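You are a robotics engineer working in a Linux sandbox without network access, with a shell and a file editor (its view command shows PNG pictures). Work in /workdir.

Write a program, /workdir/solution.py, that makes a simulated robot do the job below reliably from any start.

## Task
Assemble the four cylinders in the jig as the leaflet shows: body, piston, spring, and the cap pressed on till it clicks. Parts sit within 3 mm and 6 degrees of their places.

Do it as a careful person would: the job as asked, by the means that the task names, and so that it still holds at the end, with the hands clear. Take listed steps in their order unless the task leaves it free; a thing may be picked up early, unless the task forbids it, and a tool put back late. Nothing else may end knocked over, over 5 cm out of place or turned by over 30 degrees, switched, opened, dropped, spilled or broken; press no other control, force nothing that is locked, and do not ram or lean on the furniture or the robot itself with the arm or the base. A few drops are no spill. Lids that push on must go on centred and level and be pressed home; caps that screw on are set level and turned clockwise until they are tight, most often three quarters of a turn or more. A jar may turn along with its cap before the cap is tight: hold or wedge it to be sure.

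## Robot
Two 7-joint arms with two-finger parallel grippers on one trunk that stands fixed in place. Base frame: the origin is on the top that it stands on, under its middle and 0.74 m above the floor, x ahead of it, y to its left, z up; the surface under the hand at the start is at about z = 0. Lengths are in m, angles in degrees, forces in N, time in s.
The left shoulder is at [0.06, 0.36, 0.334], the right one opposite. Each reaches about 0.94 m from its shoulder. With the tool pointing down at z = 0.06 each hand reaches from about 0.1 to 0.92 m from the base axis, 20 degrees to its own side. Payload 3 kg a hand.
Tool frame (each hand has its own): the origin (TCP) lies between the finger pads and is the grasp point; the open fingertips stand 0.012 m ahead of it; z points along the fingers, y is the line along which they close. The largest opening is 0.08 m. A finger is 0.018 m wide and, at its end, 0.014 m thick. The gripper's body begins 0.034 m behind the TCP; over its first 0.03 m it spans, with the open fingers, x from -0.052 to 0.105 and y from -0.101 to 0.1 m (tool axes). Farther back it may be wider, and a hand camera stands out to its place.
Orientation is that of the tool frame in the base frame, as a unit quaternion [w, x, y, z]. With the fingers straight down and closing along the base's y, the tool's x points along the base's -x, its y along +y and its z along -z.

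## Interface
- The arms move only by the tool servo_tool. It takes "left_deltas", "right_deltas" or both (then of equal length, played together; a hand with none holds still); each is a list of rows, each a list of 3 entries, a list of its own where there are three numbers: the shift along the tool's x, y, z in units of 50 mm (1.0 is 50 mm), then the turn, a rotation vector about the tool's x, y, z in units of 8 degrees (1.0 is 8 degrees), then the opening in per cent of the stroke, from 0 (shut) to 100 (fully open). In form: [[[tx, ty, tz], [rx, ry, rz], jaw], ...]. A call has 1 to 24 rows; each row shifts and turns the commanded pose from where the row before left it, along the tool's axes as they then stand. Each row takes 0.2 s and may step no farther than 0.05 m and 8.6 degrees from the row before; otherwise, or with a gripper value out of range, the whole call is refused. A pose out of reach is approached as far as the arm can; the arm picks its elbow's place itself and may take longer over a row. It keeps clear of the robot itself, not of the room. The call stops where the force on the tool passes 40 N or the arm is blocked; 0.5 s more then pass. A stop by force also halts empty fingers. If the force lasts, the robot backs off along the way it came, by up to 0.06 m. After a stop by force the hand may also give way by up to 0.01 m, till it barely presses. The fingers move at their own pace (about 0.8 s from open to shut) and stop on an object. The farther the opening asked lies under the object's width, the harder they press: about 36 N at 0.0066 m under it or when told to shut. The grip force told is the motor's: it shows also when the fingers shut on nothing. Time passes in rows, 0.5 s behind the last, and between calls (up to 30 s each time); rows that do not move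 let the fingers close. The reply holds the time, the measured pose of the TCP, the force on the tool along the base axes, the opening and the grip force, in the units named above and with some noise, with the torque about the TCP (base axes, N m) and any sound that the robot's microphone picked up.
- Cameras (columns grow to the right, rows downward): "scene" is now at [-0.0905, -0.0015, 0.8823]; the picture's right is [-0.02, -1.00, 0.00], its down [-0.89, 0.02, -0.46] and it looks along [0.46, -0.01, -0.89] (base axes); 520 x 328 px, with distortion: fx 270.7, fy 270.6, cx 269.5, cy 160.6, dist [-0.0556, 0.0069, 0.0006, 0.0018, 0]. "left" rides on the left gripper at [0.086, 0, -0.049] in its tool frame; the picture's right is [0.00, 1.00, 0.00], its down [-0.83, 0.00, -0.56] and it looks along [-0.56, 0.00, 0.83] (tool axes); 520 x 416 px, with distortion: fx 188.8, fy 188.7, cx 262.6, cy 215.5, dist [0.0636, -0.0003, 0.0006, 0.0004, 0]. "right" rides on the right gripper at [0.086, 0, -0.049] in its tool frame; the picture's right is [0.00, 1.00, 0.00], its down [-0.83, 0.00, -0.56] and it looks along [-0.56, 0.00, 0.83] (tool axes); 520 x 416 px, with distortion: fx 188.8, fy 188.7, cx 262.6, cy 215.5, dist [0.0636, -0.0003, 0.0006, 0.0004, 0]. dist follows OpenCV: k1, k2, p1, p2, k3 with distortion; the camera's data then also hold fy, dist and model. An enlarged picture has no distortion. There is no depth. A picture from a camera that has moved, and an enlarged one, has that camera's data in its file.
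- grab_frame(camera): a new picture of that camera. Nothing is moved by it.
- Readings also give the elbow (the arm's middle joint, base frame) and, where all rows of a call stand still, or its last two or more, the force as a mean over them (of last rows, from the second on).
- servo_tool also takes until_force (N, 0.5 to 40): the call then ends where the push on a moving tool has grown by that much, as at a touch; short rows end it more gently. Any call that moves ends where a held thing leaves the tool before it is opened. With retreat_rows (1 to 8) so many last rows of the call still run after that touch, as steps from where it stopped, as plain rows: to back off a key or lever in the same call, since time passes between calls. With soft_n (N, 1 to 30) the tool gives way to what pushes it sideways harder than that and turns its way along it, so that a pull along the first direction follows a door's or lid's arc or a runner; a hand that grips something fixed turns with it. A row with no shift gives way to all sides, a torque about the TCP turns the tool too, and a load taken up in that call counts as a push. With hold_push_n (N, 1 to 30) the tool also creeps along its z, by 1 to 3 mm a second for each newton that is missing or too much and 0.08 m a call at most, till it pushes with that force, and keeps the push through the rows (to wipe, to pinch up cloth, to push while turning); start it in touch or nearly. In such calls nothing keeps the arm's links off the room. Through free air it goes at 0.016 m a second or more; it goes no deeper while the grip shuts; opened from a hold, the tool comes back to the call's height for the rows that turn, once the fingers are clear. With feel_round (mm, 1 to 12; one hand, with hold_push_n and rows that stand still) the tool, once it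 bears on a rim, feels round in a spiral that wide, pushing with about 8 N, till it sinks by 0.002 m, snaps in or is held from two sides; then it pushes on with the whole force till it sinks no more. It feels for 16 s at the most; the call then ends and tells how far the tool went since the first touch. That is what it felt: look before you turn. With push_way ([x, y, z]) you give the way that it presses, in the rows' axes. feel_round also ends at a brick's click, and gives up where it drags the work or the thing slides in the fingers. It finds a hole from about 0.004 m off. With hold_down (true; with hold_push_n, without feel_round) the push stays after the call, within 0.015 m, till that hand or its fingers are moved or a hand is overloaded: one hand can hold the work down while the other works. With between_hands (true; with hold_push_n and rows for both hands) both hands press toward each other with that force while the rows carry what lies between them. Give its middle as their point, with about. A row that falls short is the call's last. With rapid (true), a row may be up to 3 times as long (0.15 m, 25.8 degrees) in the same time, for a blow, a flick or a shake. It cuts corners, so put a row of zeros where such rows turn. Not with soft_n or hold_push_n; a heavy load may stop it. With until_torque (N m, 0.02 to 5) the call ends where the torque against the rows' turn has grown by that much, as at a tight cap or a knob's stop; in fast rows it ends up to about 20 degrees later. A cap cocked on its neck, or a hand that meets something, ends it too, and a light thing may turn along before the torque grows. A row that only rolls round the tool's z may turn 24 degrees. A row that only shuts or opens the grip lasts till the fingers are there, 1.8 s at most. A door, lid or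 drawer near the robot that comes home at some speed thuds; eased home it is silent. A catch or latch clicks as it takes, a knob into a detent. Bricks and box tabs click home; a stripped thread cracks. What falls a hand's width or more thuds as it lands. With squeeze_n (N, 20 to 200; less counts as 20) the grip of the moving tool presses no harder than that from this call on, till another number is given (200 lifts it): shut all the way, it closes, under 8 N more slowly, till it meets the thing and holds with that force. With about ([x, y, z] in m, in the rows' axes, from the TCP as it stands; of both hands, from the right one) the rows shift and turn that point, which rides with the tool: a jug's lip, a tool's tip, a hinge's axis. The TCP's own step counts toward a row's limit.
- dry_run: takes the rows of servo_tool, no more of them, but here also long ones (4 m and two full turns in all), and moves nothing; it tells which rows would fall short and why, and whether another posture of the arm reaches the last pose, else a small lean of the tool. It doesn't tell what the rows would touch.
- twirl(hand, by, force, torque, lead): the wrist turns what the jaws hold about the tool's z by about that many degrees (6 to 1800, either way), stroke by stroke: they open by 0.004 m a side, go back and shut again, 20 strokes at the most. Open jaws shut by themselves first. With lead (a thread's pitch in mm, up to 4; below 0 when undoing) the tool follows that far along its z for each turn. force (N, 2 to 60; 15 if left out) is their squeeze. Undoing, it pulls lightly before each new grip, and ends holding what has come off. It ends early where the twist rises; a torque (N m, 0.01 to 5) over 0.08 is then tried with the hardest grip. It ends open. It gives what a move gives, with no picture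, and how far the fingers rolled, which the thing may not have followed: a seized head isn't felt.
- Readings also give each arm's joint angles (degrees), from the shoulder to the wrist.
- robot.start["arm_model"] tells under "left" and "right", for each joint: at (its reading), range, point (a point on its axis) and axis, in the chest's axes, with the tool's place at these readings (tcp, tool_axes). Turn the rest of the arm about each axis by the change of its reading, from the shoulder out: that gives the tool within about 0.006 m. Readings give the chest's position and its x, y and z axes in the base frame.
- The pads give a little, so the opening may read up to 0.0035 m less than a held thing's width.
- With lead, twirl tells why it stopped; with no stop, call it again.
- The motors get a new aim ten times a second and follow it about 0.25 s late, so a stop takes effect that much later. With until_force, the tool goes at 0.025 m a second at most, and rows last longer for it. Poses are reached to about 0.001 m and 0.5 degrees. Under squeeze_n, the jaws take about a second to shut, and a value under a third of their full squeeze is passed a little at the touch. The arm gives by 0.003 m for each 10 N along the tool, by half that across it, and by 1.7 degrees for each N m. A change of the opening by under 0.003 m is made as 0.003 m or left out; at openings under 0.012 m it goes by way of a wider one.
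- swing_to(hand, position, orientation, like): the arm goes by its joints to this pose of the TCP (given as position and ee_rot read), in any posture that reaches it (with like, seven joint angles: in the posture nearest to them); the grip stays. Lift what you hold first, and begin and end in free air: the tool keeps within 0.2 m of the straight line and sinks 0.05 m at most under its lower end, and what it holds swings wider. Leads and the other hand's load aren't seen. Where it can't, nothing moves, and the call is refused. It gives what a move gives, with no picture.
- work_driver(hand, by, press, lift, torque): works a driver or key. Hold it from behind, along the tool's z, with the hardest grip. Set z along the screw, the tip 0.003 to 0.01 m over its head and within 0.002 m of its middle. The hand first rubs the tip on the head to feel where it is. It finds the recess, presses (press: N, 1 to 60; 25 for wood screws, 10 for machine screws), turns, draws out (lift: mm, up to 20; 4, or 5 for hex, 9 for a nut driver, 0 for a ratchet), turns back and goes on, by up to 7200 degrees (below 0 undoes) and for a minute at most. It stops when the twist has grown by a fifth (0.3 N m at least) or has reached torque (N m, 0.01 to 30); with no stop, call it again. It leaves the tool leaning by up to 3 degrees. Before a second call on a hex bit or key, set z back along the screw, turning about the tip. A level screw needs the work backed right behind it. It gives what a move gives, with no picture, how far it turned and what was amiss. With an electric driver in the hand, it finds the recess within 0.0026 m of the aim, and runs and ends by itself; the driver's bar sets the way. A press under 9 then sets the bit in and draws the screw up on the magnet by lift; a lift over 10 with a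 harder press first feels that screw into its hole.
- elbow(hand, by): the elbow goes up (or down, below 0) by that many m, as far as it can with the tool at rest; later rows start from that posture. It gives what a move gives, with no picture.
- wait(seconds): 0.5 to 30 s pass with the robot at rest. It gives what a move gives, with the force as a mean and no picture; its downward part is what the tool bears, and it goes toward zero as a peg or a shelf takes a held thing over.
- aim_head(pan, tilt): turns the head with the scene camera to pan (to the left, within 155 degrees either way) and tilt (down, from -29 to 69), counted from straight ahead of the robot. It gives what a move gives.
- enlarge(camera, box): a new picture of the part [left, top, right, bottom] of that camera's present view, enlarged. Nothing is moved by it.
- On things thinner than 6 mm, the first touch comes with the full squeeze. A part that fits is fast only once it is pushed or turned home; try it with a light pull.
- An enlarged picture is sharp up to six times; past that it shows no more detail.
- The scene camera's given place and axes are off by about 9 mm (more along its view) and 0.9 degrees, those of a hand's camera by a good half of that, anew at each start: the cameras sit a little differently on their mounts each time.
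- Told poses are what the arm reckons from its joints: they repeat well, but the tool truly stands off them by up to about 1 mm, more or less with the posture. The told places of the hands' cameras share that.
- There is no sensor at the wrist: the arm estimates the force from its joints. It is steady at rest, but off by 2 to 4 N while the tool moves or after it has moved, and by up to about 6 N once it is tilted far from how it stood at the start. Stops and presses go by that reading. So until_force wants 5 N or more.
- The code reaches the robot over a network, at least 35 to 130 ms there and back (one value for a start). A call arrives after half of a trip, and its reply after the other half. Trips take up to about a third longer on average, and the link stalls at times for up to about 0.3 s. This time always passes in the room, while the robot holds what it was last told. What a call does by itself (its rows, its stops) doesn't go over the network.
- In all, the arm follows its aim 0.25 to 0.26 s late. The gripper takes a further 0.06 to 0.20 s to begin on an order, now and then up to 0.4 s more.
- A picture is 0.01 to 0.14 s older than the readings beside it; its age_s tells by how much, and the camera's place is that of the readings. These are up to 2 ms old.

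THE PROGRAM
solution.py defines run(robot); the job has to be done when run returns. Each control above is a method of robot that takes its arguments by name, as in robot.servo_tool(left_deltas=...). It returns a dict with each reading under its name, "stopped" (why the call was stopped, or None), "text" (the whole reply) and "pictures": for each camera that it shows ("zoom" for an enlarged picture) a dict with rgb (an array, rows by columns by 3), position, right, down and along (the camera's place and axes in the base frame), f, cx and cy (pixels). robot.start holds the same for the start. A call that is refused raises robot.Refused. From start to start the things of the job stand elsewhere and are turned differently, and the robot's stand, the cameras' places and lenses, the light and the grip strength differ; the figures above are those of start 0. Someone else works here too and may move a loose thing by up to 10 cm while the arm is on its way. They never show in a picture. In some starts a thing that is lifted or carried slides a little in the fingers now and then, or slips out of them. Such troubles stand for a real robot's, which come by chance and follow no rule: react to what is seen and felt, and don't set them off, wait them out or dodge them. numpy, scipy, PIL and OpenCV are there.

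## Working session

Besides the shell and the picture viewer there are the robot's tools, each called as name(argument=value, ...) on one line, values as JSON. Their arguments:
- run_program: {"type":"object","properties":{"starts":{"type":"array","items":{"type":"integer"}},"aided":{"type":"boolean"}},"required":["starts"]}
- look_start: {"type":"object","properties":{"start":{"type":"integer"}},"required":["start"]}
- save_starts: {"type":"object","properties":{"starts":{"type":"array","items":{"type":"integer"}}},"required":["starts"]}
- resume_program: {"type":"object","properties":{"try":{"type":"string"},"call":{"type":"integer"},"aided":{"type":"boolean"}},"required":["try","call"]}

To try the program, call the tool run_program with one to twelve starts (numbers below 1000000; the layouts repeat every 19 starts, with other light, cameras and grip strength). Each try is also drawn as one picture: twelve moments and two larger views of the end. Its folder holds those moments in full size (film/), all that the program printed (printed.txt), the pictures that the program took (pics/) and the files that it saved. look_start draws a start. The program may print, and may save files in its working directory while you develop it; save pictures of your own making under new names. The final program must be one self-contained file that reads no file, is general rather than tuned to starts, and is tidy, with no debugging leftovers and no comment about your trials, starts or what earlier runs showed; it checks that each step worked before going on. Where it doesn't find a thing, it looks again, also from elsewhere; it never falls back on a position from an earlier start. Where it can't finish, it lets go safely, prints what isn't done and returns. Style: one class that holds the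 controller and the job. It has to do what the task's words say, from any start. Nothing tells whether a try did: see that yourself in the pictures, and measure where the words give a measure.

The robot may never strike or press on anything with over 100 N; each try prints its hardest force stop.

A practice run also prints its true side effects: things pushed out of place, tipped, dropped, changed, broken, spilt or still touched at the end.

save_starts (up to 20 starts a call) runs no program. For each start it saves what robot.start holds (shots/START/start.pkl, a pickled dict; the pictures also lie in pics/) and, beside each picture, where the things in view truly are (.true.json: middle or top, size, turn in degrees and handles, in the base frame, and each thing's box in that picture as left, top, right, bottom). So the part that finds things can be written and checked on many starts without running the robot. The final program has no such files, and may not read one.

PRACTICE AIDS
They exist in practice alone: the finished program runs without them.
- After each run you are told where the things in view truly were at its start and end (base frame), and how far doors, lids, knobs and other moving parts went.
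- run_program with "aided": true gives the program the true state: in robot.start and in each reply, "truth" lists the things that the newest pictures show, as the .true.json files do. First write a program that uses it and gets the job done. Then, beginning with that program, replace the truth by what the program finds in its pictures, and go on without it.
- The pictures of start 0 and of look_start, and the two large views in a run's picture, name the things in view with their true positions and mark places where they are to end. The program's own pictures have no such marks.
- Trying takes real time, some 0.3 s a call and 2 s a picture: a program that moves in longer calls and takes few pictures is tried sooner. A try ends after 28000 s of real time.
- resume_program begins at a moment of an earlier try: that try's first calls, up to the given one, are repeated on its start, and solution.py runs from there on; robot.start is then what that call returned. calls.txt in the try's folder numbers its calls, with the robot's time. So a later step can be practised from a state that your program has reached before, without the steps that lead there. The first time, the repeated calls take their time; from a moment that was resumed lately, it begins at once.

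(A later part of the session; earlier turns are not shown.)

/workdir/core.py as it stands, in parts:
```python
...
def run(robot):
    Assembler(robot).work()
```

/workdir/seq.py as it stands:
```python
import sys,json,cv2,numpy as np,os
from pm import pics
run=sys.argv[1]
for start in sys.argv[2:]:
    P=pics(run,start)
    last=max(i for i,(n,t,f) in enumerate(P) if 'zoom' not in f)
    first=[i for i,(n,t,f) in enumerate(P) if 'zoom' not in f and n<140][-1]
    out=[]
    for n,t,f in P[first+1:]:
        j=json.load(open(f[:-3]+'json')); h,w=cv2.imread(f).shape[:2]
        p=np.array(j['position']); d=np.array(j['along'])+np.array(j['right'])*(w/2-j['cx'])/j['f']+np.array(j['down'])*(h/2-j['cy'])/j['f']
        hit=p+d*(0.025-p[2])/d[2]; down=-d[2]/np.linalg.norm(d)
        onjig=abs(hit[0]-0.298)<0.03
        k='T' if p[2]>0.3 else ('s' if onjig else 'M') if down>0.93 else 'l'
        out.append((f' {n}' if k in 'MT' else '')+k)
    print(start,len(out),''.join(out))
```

View /workdir/o.png

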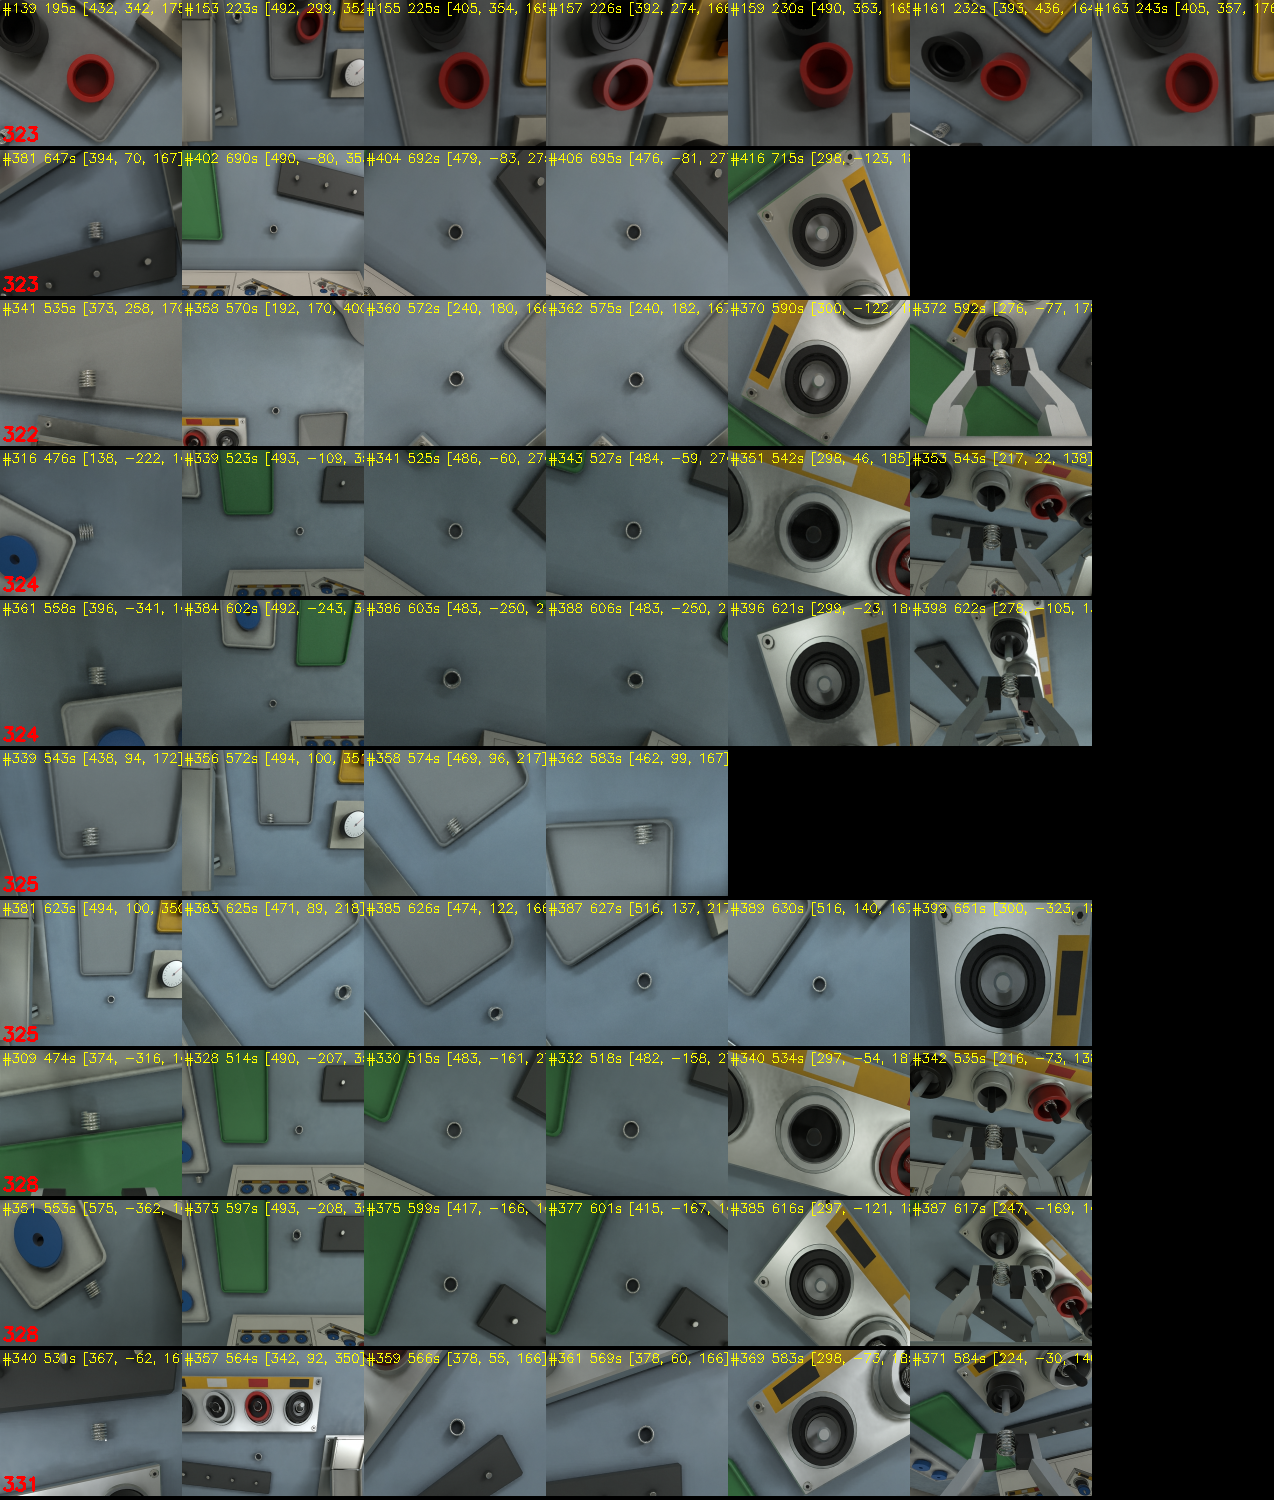

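run_program(starts=[332,333,334,335,336,337,338,339,340,341,342,343])

```text
start 332: the program ran to its end; ended at 790 s after 506 calls; force stops 0; side effects: none; picture: runs/055_start332/film.png
truly, at the start (base frame, m): black cylinder body middle [0.318, 0.28, 0.041], turned -90.0 degrees; small silver piston middle [0.31, -0.155, 0.024], turned -90.0 degrees; return spring middle [0.389, -0.056, 0.007], turned 128.0 degrees; red cylinder body middle [0.456, 0.389, 0.017], turned -91.0 degrees; large black piston middle [0.19, -0.155, 0.024], turned -90.0 degrees; silver cylinder body middle [0.312, 0.391, 0.017], turned -91.0 degrees; large black piston middle [0.37, -0.155, 0.024], turned -90.0 degrees; return spring middle [0.446, 0.101, 0.007], turned 20.0 degrees; black cylinder body middle [0.384, 0.39, 0.017], turned -91.0 degrees; small silver piston middle [0.25, -0.155, 0.024], turned -90.0 degrees; blue end cap middle [0.212, -0.305, 0.01], turned -81.0 degrees; blue end cap middle [0.279, -0.294, 0.01], turned -81.0 degrees; blue end cap middle [0.347, -0.284, 0.01], turned -81.0 degrees; blue end cap middle [0.414, -0.274, 0.01], turned -81.0 degrees; leaflet middle [0.592, 0.02, 0.133], turned -90.0 degrees; pressure gauge middle [0.423, 0.537, 0.027], turned -90.0 degrees
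truly, at the end (base frame, m): black cylinder body middle [0.247, 0.182, 0.027], turned -72.0 degrees; small silver piston middle [0.247, -0.022, 0.037], turned -104.0 degrees; return spring middle [0.247, 0.047, 0.029], turned 172.0 degrees; red cylinder body middle [0.248, 0.114, 0.027], turned -150.0 degrees; return spring middle [0.246, 0.183, 0.029], turned -176.0 degrees; silver cylinder body middle [0.248, 0.046, 0.027], turned 15.0 degrees; large black piston middle [0.248, 0.046, 0.037], turned -74.0 degrees; return spring middle [0.248, -0.022, 0.029], turned 6.0 degrees; black cylinder body middle [0.248, -0.022, 0.027], turned 77.0 degrees; return spring middle [0.247, 0.114, 0.029], turned -109.0 degrees; blue end cap middle [0.248, 0.046, 0.042], turned -126.0 degrees; blue end cap middle [0.248, 0.115, 0.043], turned -81.0 degrees; blue end cap middle [0.248, 0.182, 0.043], turned -35.0 degrees; blue end cap middle [0.247, -0.022, 0.043], turned -51.0 degrees

start 333: the program ran to its end; ended at 842 s after 518 calls; force stops 0; side effects: none; picture: runs/055_start333/film.png
truly, at the start (base frame, m): black cylinder body middle [0.368, 0.28, 0.041], turned -90.0 degrees; small silver piston middle [0.402, -0.134, 0.024], turned -85.0 degrees; red cylinder body middle [0.404, 0.429, 0.017], turned -84.0 degrees; large black piston middle [0.283, -0.145, 0.024], turned -85.0 degrees; silver cylinder body middle [0.261, 0.414, 0.017], turned -84.0 degrees; large black piston middle [0.462, -0.129, 0.024], turned -85.0 degrees; return spring middle [0.485, -0.067, 0.007], turned -156.0 degrees; black cylinder body middle [0.332, 0.421, 0.017], turned -84.0 degrees; small silver piston middle [0.343, -0.139, 0.024], turned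 -85.0 degrees; blue end cap middle [0.22, -0.279, 0.01], turned -110.0 degrees; blue end cap middle [0.284, -0.302, 0.01], turned -110.0 degrees; blue end cap middle [0.348, -0.326, 0.01], turned -110.0 degrees; blue end cap middle [0.412, -0.349, 0.01], turned -110.0 degrees; leaflet middle [0.642, 0.02, 0.133], turned -90.0 degrees; pressure gauge middle [0.473, 0.537, 0.027], turned -90.0 degrees; green air coupling middle [0.473, 0.593, 0.027], turned -90.0 degrees
truly, at the end (base frame, m): black cylinder body middle [0.298, 0.182, 0.027], turned -90.0 degrees; small silver piston middle [0.298, -0.022, 0.037], turned -31.0 degrees; red cylinder body middle [0.298, 0.114, 0.027], turned -146.0 degrees; return spring middle [0.298, 0.045, 0.029], turned -14.0 degrees; silver cylinder body middle [0.298, 0.046, 0.027], turned -35.0 degrees; return spring middle [0.299, -0.021, 0.029], turned 114.0 degrees; black cylinder body middle [0.298, -0.022, 0.027], turned -24.0 degrees; blue end cap middle [0.298, 0.182, 0.043], turned -80.0 degrees; blue end cap middle [0.298, 0.114, 0.042], turned 85.0 degrees; blue end cap middle [0.298, 0.046, 0.042], turned -170.0 degrees; blue end cap middle [0.299, -0.022, 0.043], turned 175.0 degrees

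start 334: the program ran to its end; ended at 785 s after 510 calls; force stops 0; side effects: none; picture: runs/055_start334/film.png
truly, at the start (base frame, m): black cylinder body middle [0.375, 0.276, 0.041], turned -89.0 degrees; small silver piston middle [0.335, -0.144, 0.024], turned -90.0 degrees; red cylinder body middle [0.499, 0.418, 0.017], turned -81.0 degrees; large black piston middle [0.215, -0.143, 0.024], turned -90.0 degrees; silver cylinder body middle [0.357, 0.396, 0.017], turned -81.0 degrees; large black piston middle [0.395, -0.144, 0.024], turned -90.0 degrees; return spring middle [0.458, -0.135, 0.007], turned -73.0 degrees; black cylinder body middle [0.428, 0.407, 0.017], turned -81.0 degrees; small silver piston middle [0.275, -0.144, 0.024], turned -90.0 degrees; blue end cap middle [0.202, -0.276, 0.01], turned -110.0 degrees; blue end cap middle [0.266, -0.3, 0.01], turned -110.0 degrees; blue end cap middle [0.33, -0.323, 0.01], turned -110.0 degrees; blue end cap middle [0.394, -0.346, 0.01], turned -110.0 degrees; leaflet middle [0.639, 0.031, 0.133], turned -89.0 degrees; pressure gauge middle [0.473, 0.537, 0.027], turned -90.0 degrees; green air coupling middle [0.473, 0.593, 0.027], turned -90.0 degrees
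truly, at the end (base frame, m): black cylinder body middle [0.298, 0.182, 0.027], turned -58.0 degrees; small silver piston middle [0.298, -0.022, 0.037], turned -75.0 degrees; return spring middle [0.297, 0.115, 0.029], turned -152.0 degrees; red cylinder body middle [0.298, 0.114, 0.027], turned -156.0 degrees; silver cylinder body middle [0.298, 0.046, 0.027], turned -141.0 degrees; return spring middle [0.298, -0.022, 0.029], turned -44.0 degrees; black cylinder body middle [0.299, -0.022, 0.027], turned -111.0 degrees; return spring middle [0.297, 0.184, 0.029], turned 56.0 degrees; blue end cap middle [0.298, 0.183, 0.043], turned -110.0 degrees; blue end cap middle [0.298, 0.114, 0.043], turned 130.0 degrees; blue end cap middle [0.298, 0.045, 0.043], turned -96.0 degrees; blue end cap middle [0.299, -0.022, 0.043], turned -140.0 degrees

start 335: the program ran to its end; ended at 804 s after 502 calls; force stops 0; side effects: none; picture: runs/055_start335/film.png
truly, at the start (base frame, m): black cylinder body middle [0.368, 0.08, 0.041], turned -90.0 degrees; small silver piston middle [0.396, -0.308, 0.024], turned -83.0 degrees; return spring middle [0.488, -0.178, 0.007], turned -170.0 degrees; red cylinder body middle [0.387, 0.221, 0.017], turned -73.0 degrees; large black piston middle [0.277, -0.322, 0.024], turned -83.0 degrees; silver cylinder body middle [0.249, 0.179, 0.017], turned -73.0 degrees; large black piston middle [0.456, -0.3, 0.024], turned -83.0 degrees; black cylinder body middle [0.318, 0.2, 0.017], turned -73.0 degrees; small silver piston middle [0.337, -0.315, 0.024], turned -83.0 degrees; return spring middle [0.479, -0.104, 0.007], turned -103.0 degrees; blue end cap middle [0.279, -0.528, 0.01], turned -68.0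 degrees; blue end cap middle [0.342, -0.502, 0.01], turned -68.0 degrees; blue end cap middle [0.404, -0.476, 0.01], turned -68.0 degrees; long green tray middle [0.366, -0.311, 0.005], turned -83.0 degrees; leaflet middle [0.642, -0.18, 0.133], turned -90.0 degrees; spring holder middle [0.413, -0.12, 0.009], turned -90.0 degrees
truly, at the end (base frame, m): black cylinder body middle [0.297, -0.018, 0.027], turned -105.0 degrees; small silver piston middle [0.297, -0.223, 0.037], turned -113.0 degrees; return spring middle [0.298, -0.154, 0.029], turned 160.0 degrees; red cylinder body middle [0.298, -0.086, 0.027], turned 124.0 degrees; return spring middle [0.297, -0.017, 0.029], turned -176.0 degrees; silver cylinder body middle [0.298, -0.155, 0.027], turned -103.0 degrees; large black piston middle [0.298, -0.155, 0.037], turned -70.0 degrees; return spring middle [0.298, -0.223, 0.029], turned 93.0 degrees; black cylinder body middle [0.298, -0.222, 0.027], turned 78.0 degrees; small silver piston middle [0.297, -0.018, 0.037], turned -115.0 degrees; return spring middle [0.296, -0.087, 0.029], turned -116.0 degrees; blue end cap middle [0.297, -0.223, 0.043], turned 8.0 degrees; blue end cap middle [0.298, -0.155, 0.043], turned 0.0 degrees; blue end cap middle [0.298, -0.086, 0.043], turned 8.0 degrees; blue end cap middle [0.297, -0.017, 0.043], turned -8.0 degrees

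start 336: the program ran to its end; ended at 886 s after 543 calls; force stops 0; side effects: none; picture: runs/055_start336/film.png
truly, at the start (base frame, m): black cylinder body middle [0.368, 0.28, 0.041], turned -90.0 degrees; small silver piston middle [0.406, -0.13, 0.024], turned -95.0 degrees; return spring middle [0.3, 0.254, 0.007], turned -166.0 degrees; red cylinder body middle [0.377, 0.43, 0.017], turned -93.0 degrees; large black piston middle [0.286, -0.12, 0.024], turned -95.0 degrees; return spring middle [0.4, -0.05, 0.007], turned 99.0 degrees; silver cylinder body middle [0.233, 0.437, 0.017], turned -93.0 degrees; large black piston middle [0.466, -0.134, 0.024], turned -95.0 degrees; return spring middle [0.49, 0.112, 0.007], turned 164.0 degrees; black cylinder body middle [0.305, 0.434, 0.017], turned -93.0 degrees; small silver piston middle [0.346, -0.125, 0.024], turned -95.0 degrees; blue end cap middle [0.227, -0.285, 0.01], turned -84.0 degrees; blue end cap middle [0.295, -0.278, 0.01], turned -84.0 degrees; blue end cap middle [0.363, -0.271, 0.01], turned -84.0 degrees; blue end cap middle [0.43, -0.263, 0.01], turned -84.0 degrees; leaflet middle [0.64, 0.029, 0.133], turned -89.0 degrees
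truly, at the end (base frame, m): black cylinder body middle [0.298, 0.182, 0.027], turned -103.0 degrees; small silver piston middle [0.298, -0.023, 0.037], turned -107.0 degrees; return spring middle [0.299, 0.182, 0.029], turned 176.0 degrees; red cylinder body middle [0.298, 0.114, 0.027], turned -78.0 degrees; return spring middle [0.298, -0.023, 0.029], turned 22.0 degrees; silver cylinder body middle [0.298, 0.046, 0.027], turned -169.0 degrees; large black piston middle [0.298, 0.046, 0.037], turned -115.0 degrees; return spring middle [0.298, 0.115, 0.029], turned -161.0 degrees; black cylinder body middle [0.298, -0.022, 0.027], turned -152.0 degrees; blue end cap middle [0.298, -0.022, 0.042], turned -113.0 degrees; blue end cap middle [0.299, 0.114, 0.043], turned -99.0 degrees; blue end cap middle [0.298, 0.182, 0.043], turned 0.0 degrees; blue end cap middle [0.298, 0.046, 0.042], turned -40.0 degrees

start 337: the program ran to its end; ended at 774 s after 515 calls; force stops 0; side effects: none; picture: runs/055_start337/film.png
truly, at the start (base frame, m): black cylinder body middle [0.368, 0.23, 0.041], turned -90.0 degrees; small silver piston middle [0.414, -0.187, 0.024], turned -87.0 degrees; red cylinder body middle [0.534, 0.354, 0.017], turned -100.0 degrees; large black piston middle [0.294, -0.192, 0.024], turned -87.0 degrees; return spring middle [0.376, 0.103, 0.007], turned 62.0 degrees; silver cylinder body middle [0.392, 0.379, 0.017], turned -100.0 degrees; large black piston middle [0.474, -0.184, 0.024], turned -87.0 degrees; black cylinder body middle [0.463, 0.366, 0.017], turned -100.0 degrees; small silver piston middle [0.354, -0.189, 0.024], turned -87.0 degrees; blue end cap middle [0.348, -0.313, 0.01], turned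 -90.0 degrees; blue end cap middle [0.416, -0.312, 0.01], turned -90.0 degrees; blue end cap middle [0.484, -0.311, 0.01], turned -90.0 degrees; blue end cap middle [0.552, -0.311, 0.01], turned -90.0 degrees; pressure gauge middle [0.473, 0.487, 0.027], turned -90.0 degrees; leaflet middle [0.642, -0.03, 0.133], turned -90.0 degrees; green air coupling middle [0.473, 0.543, 0.027], turned -90.0 degrees
truly, at the end (base frame, m): black cylinder body middle [0.298, 0.132, 0.027], turned -90.0 degrees; small silver piston middle [0.298, -0.071, 0.037], turned -102.0 degrees; return spring middle [0.298, 0.065, 0.029], turned -51.0 degrees; red cylinder body middle [0.298, 0.064, 0.027], turned 158.0 degrees; return spring middle [0.298, 0.133, 0.029], turned 51.0 degrees; silver cylinder body middle [0.298, -0.003, 0.027], turned -162.0 degrees; return spring middle [0.298, -0.073, 0.029], turned 68.0 degrees; black cylinder body middle [0.298, -0.071, 0.027], turned 155.0 degrees; blue end cap middle [0.298, 0.132, 0.043], turned -30.0 degrees; blue end cap middle [0.298, 0.064, 0.042], turned -120.0 degrees; blue end cap middle [0.298, -0.003, 0.042], turned 91.0 degrees; blue end cap middle [0.299, -0.071, 0.043], turned -59.0 degrees

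start 338: the program ran to its end; ended at 827 s after 544 calls; force stops 0; side effects: none; picture: runs/055_start338/film.png
truly, at the start (base frame, m): black cylinder body middle [0.368, 0.28, 0.041], turned -90.0 degrees; small silver piston middle [0.385, -0.151, 0.024], turned -90.0 degrees; return spring middle [0.368, 0.073, 0.007], turned -92.0 degrees; red cylinder body middle [0.397, 0.396, 0.017], turned -105.0 degrees; large black piston middle [0.265, -0.151, 0.024], turned -90.0 degrees; return spring middle [0.39, -0.183, 0.011], turned -167.0 degrees; silver cylinder body middle [0.257, 0.433, 0.017], turned -105.0 degrees; large black piston middle [0.445, -0.151, 0.024], turned -90.0 degrees; return spring middle [0.436, 0.209, 0.007], turned 90.0 degrees; black cylinder body middle [0.327, 0.414, 0.017], turned -105.0 degrees; small silver piston middle [0.325, -0.151, 0.024], turned -90.0 degrees; return spring middle [0.46, 0.048, 0.007], turned 86.0 degrees; blue end cap middle [0.253, -0.334, 0.01], turned -71.0 degrees; blue end cap middle [0.318, -0.312, 0.01], turned -71.0 degrees; blue end cap middle [0.382, -0.29, 0.01], turned -71.0 degrees; blue end cap middle [0.446, -0.269, 0.01], turned -71.0 degrees
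truly, at the end (base frame, m): black cylinder body middle [0.298, 0.182, 0.027], turned -76.0 degrees; small silver piston middle [0.298, -0.023, 0.037], turned -74.0 degrees; return spring middle [0.297, 0.114, 0.029], turned -54.0 degrees; red cylinder body middle [0.297, 0.114, 0.027], turned -121.0 degrees; silver cylinder body middle [0.298, 0.046, 0.027], turned -173.0 degrees; return spring middle [0.298, 0.181, 0.029], turned 61.0 degrees; black cylinder body middle [0.298, -0.022, 0.027], turned -164.0 degrees; return spring middle [0.299, -0.023, 0.029], turned -156.0 degrees; blue end cap middle [0.298, -0.023, 0.043], turned -132.0 degrees; blue end cap middle [0.299, 0.046, 0.043], turned -26.0 degrees; blue end cap middle [0.297, 0.114, 0.043], turned -26.0 degrees; blue end cap middle [0.298, 0.182, 0.043], turned -14.0 degrees

start 339: the program ran to its end; ended at 823 s after 509 calls; force stops 0; side effects: none; picture: runs/055_start339/film.png
truly, at the start (base frame, m): black cylinder body middle [0.378, 0.233, 0.041], turned -92.0 degrees; small silver piston middle [0.39, -0.166, 0.024], turned -89.0 degrees; return spring middle [0.576, 0.326, 0.007], turned 121.0 degrees; red cylinder body middle [0.404, 0.365, 0.017], turned -92.0 degrees; large black piston middle [0.27, -0.168, 0.024], turned -89.0 degrees; return spring middle [0.486, 0.034, 0.007], turned -40.0 degrees; silver cylinder body middle [0.261, 0.37, 0.017], turned -92.0 degrees; large black piston middle [0.45, -0.165, 0.024], turned -89.0 degrees; return spring middle [0.377, 0.106, 0.007], turned 100.0 degrees; black cylinder body middle [0.333, 0.368, 0.017], turned -92.0 degrees; small silver piston middle [0.33, -0.167, 0.024], turned -89.0 degrees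; blue end cap middle [0.284, -0.309, 0.01], turned -102.0 degrees; blue end cap middle [0.35, -0.323, 0.01], turned -102.0 degrees; blue end cap middle [0.417, -0.337, 0.01], turned -102.0 degrees; blue end cap middle [0.483, -0.352, 0.01], turned -102.0 degrees; leaflet middle [0.642, -0.03, 0.133], turned -90.0 degrees
truly, at the end (base frame, m): black cylinder body middle [0.298, 0.132, 0.027], turned -76.0 degrees; small silver piston middle [0.299, -0.073, 0.037], turned -104.0 degrees; return spring middle [0.299, -0.072, 0.029], turned 60.0 degrees; red cylinder body middle [0.297, 0.064, 0.027], turned 179.0 degrees; return spring middle [0.297, -0.004, 0.029], turned 5.0 degrees; silver cylinder body middle [0.299, -0.004, 0.027], turned -61.0 degrees; large black piston middle [0.298, -0.004, 0.037], turned -74.0 degrees; return spring middle [0.299, 0.132, 0.029], turned 87.0 degrees; black cylinder body middle [0.298, -0.073, 0.027], turned 46.0 degrees; return spring middle [0.296, 0.065, 0.029], turned -47.0 degrees; blue end cap middle [0.298, 0.132, 0.042], turned 78.0 degrees; blue end cap middle [0.297, 0.064, 0.043], turned -73.0 degrees; blue end cap middle [0.299, -0.004, 0.043], turned -73.0 degrees; blue end cap middle [0.298, -0.073, 0.043], turned -102.0 degrees

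start 340: the program ran to its end; ended at 825 s after 511 calls; force stops 0; side effects: none; picture: runs/055_start340/film.png
truly, at the start (base frame, m): black cylinder body middle [0.377, 0.178, 0.041], turned -95.0 degrees; small silver piston middle [0.372, -0.211, 0.024], turned -76.0 degrees; red cylinder body middle [0.394, 0.329, 0.017], turned -84.0 degrees; large black piston middle [0.255, -0.239, 0.024], turned -76.0 degrees; silver cylinder body middle [0.251, 0.315, 0.017], turned -84.0 degrees; large black piston middle [0.43, -0.197, 0.024], turned -76.0 degrees; return spring middle [0.484, 0.092, 0.007], turned 16.0 degrees; black cylinder body middle [0.323, 0.322, 0.017], turned -84.0 degrees; blue end cap middle [0.349, -0.402, 0.01], turned -80.0 degrees; blue end cap middle [0.416, -0.391, 0.01], turned -80.0 degrees; blue end cap middle [0.483, -0.38, 0.01], turned -80.0 degrees; blue end cap middle [0.551, -0.368, 0.01], turned -80.0 degrees; pressure gauge middle [0.473, 0.437, 0.027], turned -90.0 degrees; green air coupling middle [0.473, 0.493, 0.027], turned -90.0 degrees; fittings holder middle [0.473, 0.485, 0.009], turned -90.0 degrees; exhaust silencer middle [0.495, 0.54, 0.029], turned -90.0 degrees
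truly, at the end (base frame, m): black cylinder body middle [0.299, 0.082, 0.027], turned -109.0 degrees; small silver piston middle [0.299, 0.082, 0.037], turned -46.0 degrees; return spring middle [0.297, 0.015, 0.029], turned 158.0 degrees; red cylinder body middle [0.298, 0.014, 0.027], turned -55.0 degrees; return spring middle [0.299, 0.081, 0.029], turned -121.0 degrees; silver cylinder body middle [0.298, -0.054, 0.027], turned -69.0 degrees; large black piston middle [0.298, 0.015, 0.037], turned -17.0 degrees; return spring middle [0.298, -0.055, 0.029], turned 40.0 degrees; black cylinder body middle [0.298, -0.122, 0.027], turned -84.0 degrees; small silver piston middle [0.298, -0.122, 0.037], turned -77.0 degrees; return spring middle [0.298, -0.122, 0.029], turned 16.0 degrees; blue end cap middle [0.299, 0.081, 0.043], turned 159.0 degrees; blue end cap middle [0.299, 0.015, 0.043], turned 85.0 degrees; blue end cap middle [0.298, -0.054, 0.042], turned -77.0 degrees; blue end cap middle [0.298, -0.122, 0.043], turned 55.0 degrees

start 341: the program ran to its end; ended at 886 s after 540 calls; force stops 0; side effects: none; picture: runs/055_start341/film.png
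truly, at the start (base frame, m): black cylinder body middle [0.368, 0.18, 0.041], turned -90.0 degrees; small silver piston middle [0.352, -0.233, 0.024], turned -99.0 degrees; return spring middle [0.502, 0.07, 0.007], turned -101.0 degrees; red cylinder body middle [0.433, 0.293, 0.017], turned -85.0 degrees; large black piston middle [0.233, -0.215, 0.024], turned -99.0 degrees; return spring middle [0.373, 0.257, 0.01], turned -168.0 degrees; silver cylinder body middle [0.29, 0.282, 0.017], turned -85.0 degrees; large black piston middle [0.411, -0.242, 0.024], turned -99.0 degrees; black cylinder body middle [0.362, 0.287, 0.017], turned -85.0 degrees; small silver piston middle [0.292, -0.224, 0.024], turned -99.0 degrees; blue end cap middle [0.334, -0.387, 0.01], turned -83.0 degrees; blue end cap middle [0.401, -0.379, 0.01], turned -83.0 degrees; blue end cap middle [0.469, -0.371, 0.01], turned -83.0 degrees; blue end cap middle [0.537, -0.363, 0.01], turned -83.0 degrees; leaflet middle [0.642, -0.08, 0.133], turned -90.0 degrees; pressure gauge middle [0.473, 0.437, 0.027], turned -90.0 degrees
truly, at the end (base frame, m): black cylinder body middle [0.299, 0.082, 0.027], turned -91.0 degrees; small silver piston middle [0.299, -0.122, 0.037], turned -109.0 degrees; return spring middle [0.299, 0.081, 0.029], turned -83.0 degrees; red cylinder body middle [0.299, 0.014, 0.027], turned -25.0 degrees; return spring middle [0.298, -0.122, 0.029], turned 97.0 degrees; silver cylinder body middle [0.298, -0.055, 0.027], turned -100.0 degrees; large black piston middle [0.299, -0.055, 0.037], turned -129.0 degrees; return spring middle [0.299, -0.056, 0.029], turned 82.0 degrees; black cylinder body middle [0.298, -0.122, 0.027], turned 108.0 degrees; return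 spring middle [0.299, 0.012, 0.029], turned 168.0 degrees; blue end cap middle [0.299, 0.082, 0.043], turned -158.0 degrees; blue end cap middle [0.299, 0.014, 0.043], turned 171.0 degrees; blue end cap middle [0.299, -0.055, 0.043], turned -83.0 degrees; blue end cap middle [0.299, -0.122, 0.043], turned 36.0 degrees

start 342: the program ran to its end; ended at 849 s after 537 calls; force stops 0; side effects: none; picture: runs/055_start342/film.png
truly, at the start (base frame, m): black cylinder body middle [0.368, 0.18, 0.041], turned -90.0 degrees; small silver piston middle [0.397, -0.223, 0.024], turned -91.0 degrees; return spring middle [0.39, 0.07, 0.007], turned 67.0 degrees; red cylinder body middle [0.431, 0.343, 0.017], turned -89.0 degrees; large black piston middle [0.277, -0.22, 0.024], turned -91.0 degrees; return spring middle [0.521, -0.101, 0.007], turned -16.0 degrees; silver cylinder body middle [0.287, 0.341, 0.017], turned -89.0 degrees; large black piston middle [0.457, -0.225, 0.024], turned -91.0 degrees; return spring middle [0.389, 0.241, 0.007], turned -171.0 degrees; black cylinder body middle [0.359, 0.342, 0.017], turned -89.0 degrees; small silver piston middle [0.337, -0.222, 0.024], turned -91.0 degrees; return spring middle [0.512, 0.03, 0.007], turned 144.0 degrees; blue end cap middle [0.219, -0.415, 0.01], turned -87.0 degrees; blue end cap middle [0.287, -0.412, 0.01], turned -87.0 degrees; blue end cap middle [0.355, -0.408, 0.01], turned -87.0 degrees; blue end cap middle [0.423, -0.405, 0.01], turned -87.0 degrees
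truly, at the end (base frame, m): black cylinder body middle [0.298, 0.082, 0.027], turned -91.0 degrees; small silver piston middle [0.298, -0.122, 0.037], turned -77.0 degrees; return spring middle [0.298, -0.122, 0.029], turned -83.0 degrees; red cylinder body middle [0.298, 0.014, 0.027], turned -45.0 degrees; return spring middle [0.3, 0.014, 0.029], turned -61.0 degrees; silver cylinder body middle [0.298, -0.054, 0.027], turned 76.0 degrees; large black piston middle [0.298, -0.054, 0.037], turned -107.0 degrees; return spring middle [0.299, -0.054, 0.029], turned 152.0 degrees; black cylinder body middle [0.298, -0.122, 0.027], turned 136.0 degrees; return spring middle [0.298, 0.081, 0.029], turned -113.0 degrees; blue end cap middle [0.298, -0.054, 0.042], turned -117.0 degrees; blue end cap middle [0.299, 0.014, 0.043], turned 78.0 degrees; blue end cap middle [0.297, 0.082, 0.043], turned 107.0 degrees; blue end cap middle [0.298, -0.122, 0.043], turned -87.0 degrees

start 343: the program ran to its end; ended at 963 s after 648 calls; force stops 0; side effects: none; picture: runs/055_start343/film.png
truly, at the start (base frame, m): black cylinder body middle [0.368, 0.28, 0.041], turned -90.0 degrees; small silver piston middle [0.357, -0.155, 0.024], turned -89.0 degrees; red cylinder body middle [0.533, 0.422, 0.017], turned -74.0 degrees; large black piston middle [0.237, -0.157, 0.024], turned -89.0 degrees; return spring middle [0.515, 0.034, 0.007], turned 80.0 degrees; silver cylinder body middle [0.394, 0.382, 0.017], turned -74.0 degrees; large black piston middle [0.417, -0.154, 0.024], turned -89.0 degrees; black cylinder body middle [0.463, 0.402, 0.017], turned -74.0 degrees; small silver piston middle [0.297, -0.156, 0.024], turned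 -89.0 degrees; blue end cap middle [0.184, -0.272, 0.01], turned -92.0 degrees; blue end cap middle [0.252, -0.275, 0.01], turned -92.0 degrees; blue end cap middle [0.319, -0.278, 0.01], turned -92.0 degrees; blue end cap middle [0.387, -0.281, 0.01], turned -92.0 degrees; leaflet middle [0.649, 0.011, 0.133], turned -89.0 degrees; pressure gauge middle [0.473, 0.537, 0.027], turned -90.0 degrees; spring holder middle [0.413, 0.08, 0.009], turned -90.0 degrees
truly, at the end (base frame, m): black cylinder body middle [0.298, 0.183, 0.027], turned -59.0 degrees; small silver piston middle [0.299, -0.023, 0.037], turned -59.0 degrees; red cylinder body middle [0.298, 0.114, 0.027], turned -135.0 degrees; silver cylinder body middle [0.298, 0.046, 0.027], turned -132.0 degrees; large black piston middle [0.298, 0.046, 0.037], turned -118.0 degrees; black cylinder body middle [0.298, -0.022, 0.027], turned -180.0 degrees; blue end cap middle [0.299, 0.046, 0.043], turned -32.0 degrees; blue end cap middle [0.298, 0.183, 0.043], turned -47.0 degrees; blue end cap middle [0.297, 0.114, 0.043], turned -31.0 degrees; blue end cap middle [0.298, -0.023, 0.043], turned -92.0 degrees
```

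```bash
cd /workdir; wc -c runs/055_*/printed.txt | tail -1; sed -i 's/abs(hit\[0\]-0.298)/abs(hit[0]-(0.248 if int(start)%19==9 else 0.298))/' seq.py chk.py; python3 seq.py 55 $(seq 332 343) | cut -c1-600;  python3 chk.py 55 $(seq 332 343)
```

```text
0 total
332 68  127Msll 149Msll 170Msll 190Msllssll 231Msss 249Msll 271Msll 292Msll 310Msll 328Msll 348Msll 368Mslls 400Mssss 436Mslss 474Mslls
333 71  126Msll 148Msll 170Msllsslsssllssll 244Msll 262Msll 280Msll 298Msll 316Msll 334M 352T 354M 356Msll 374Msssssslls 451Mslls 487Mslls
334 68  125Msll 148Msll 167Msll 186Msllssll 224Msll 242Msll 260Msll 282Msll 300Msllssll 339Msll 361Mssss 402Msllssslls 479Mslls
335 68  125Msll 143Msll 164Msllssll 211Msllssll 249Msll 267Msllssll 307Msll 325Msll 343Msll 365Mslls 395Msllssslss 463Mslls
336 76  129Msll 147Msll 168Msssssss 204Msllssll 240Msll 258Msllssll 300Msllll 333Msll 355Mlll 383T 385M 387Msll 405Msllssslls 474Mslls 510Mslls
337 80  122Msll 143Msll 164Msll 182Msll 202Msllssll 238Msll 256Msll 277Msll 295Msll 315Msll 333Msss 351Mslls 383Mslls 418Mslllll 442T 444Mlll 452Mslls 484Mslls
338 80  126Msll 144Msll 167Msslsslsssll 221Msll 239Msll 257Msll 279Mllllll 315T 317M 319Msll 337Msll 355Msls 373M 390T 392M 394Msll 413Mslls 445Msllssslls 510Mslls
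339 68  122Msll 140Msll 158Msllssllssllssll 242Msll 260Msll 281Msll 301Msll 319Msll 342Msllsslls 404Mslls 443Mslls 474Mslls
340 68  122Msll 142Msll 162Msllssll 198Msll 216Msll 238Msllssll 274Msll 296Msll 315Msll 337Msll 359Mslls 399Mslls 434Mslls 472Mslls
341 75  115Msll 135Msllssll 175Msllsslll 225Msll 243Msll 261Msll 283M 294T 296M 300Msss 318Msll 336Msss 354M 372T 374M 376Msll 401Mslls 437Mslls 468Mslls 505Mslls
342 74  115Msll 137Msllssll 178Msll 197Msllssll 239Msll 257Msll 275M 290T 292M 294Msll 318Msll 336Msll 355M 373T 375M 379Msll 397Msllssslls 473Mslss 505Mslls
343 124  126Msll 147Msll 166Msll 184Msllssll 222Msll 240Msll 260T 261T 263T 264T 266T 267T 269Ml 272Ml 275T 276T 278M 279M 283Ml 286T 287T 289Ml 292Ml 295T 296T 305Ml 308Ml 311T 312T 314T 315T 317Ml 320T 321T 325M 326M 328Ml 331Ml 334Ml 337Ml 340T 341T 343Msll 361Msll 381Msllll 414M 436T 438M 440Msll 465M 483T 485M 487Msll 505Msssssslls 571Mslls 615Mslls
```

View /workdir/o.png

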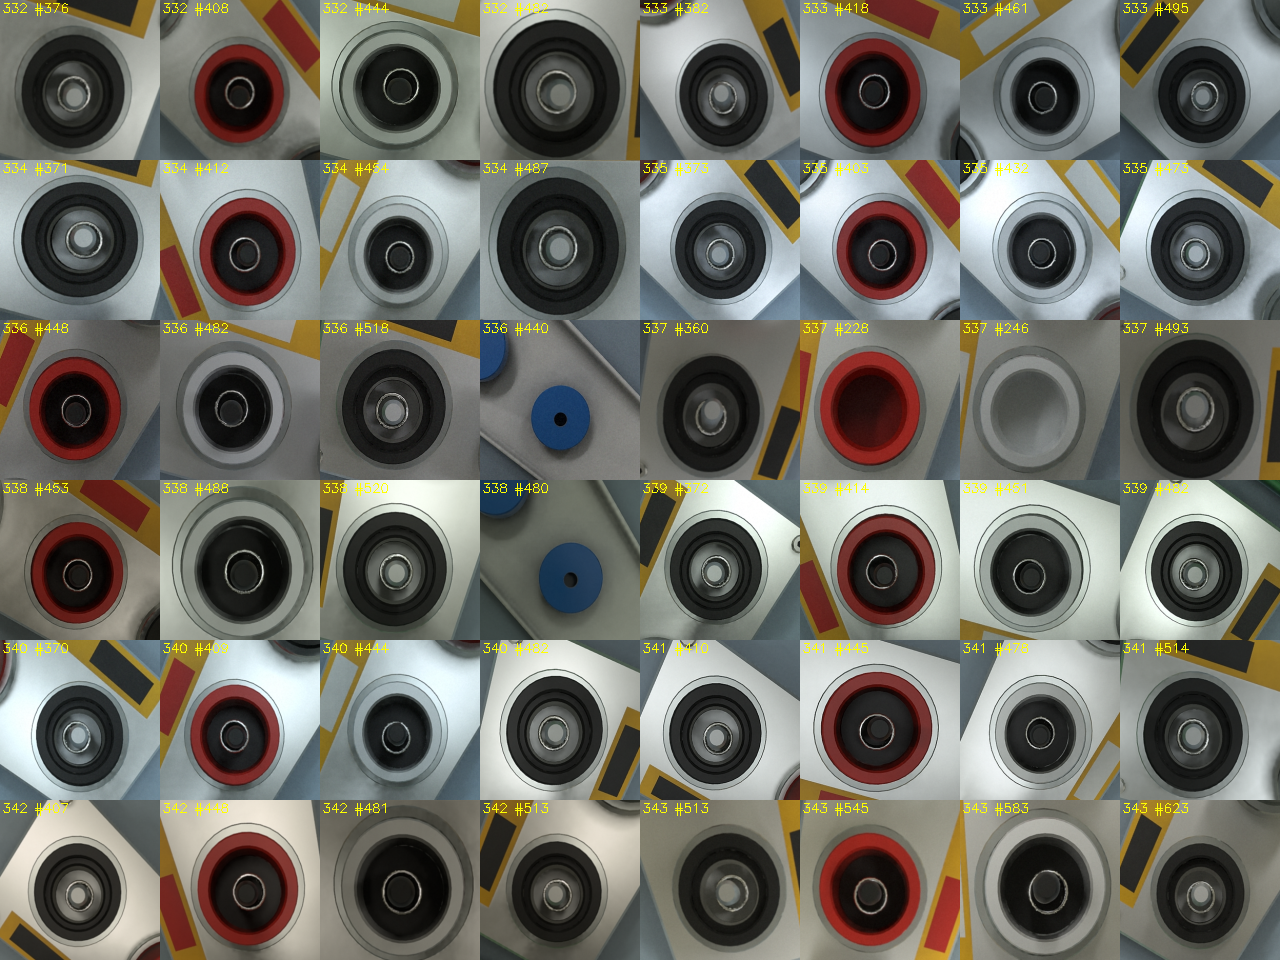

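```bash
cd /workdir; python3 - <<'E'
import subprocess,cv2,numpy as np
rows=[]
for s,a,b in [(337,383,405),(337,418,441),(337,442,470),(336,355,395),(336,405,425),(338,279,314),(338,315,335),(338,413,430),(341,283,310),(342,275,305)]:
    subprocess.run(['python3','pm.py','55',str(s),str(a),str(b),'7']); im=cv2.imread('o.png')[:150]
    cv2.putText(im,str(s),(2,140),0,0.6,(0,0,255),2); rows.append(im)
cv2.imwrite('o.png',np.vstack(rows))
E
```

```text
(no output)
```

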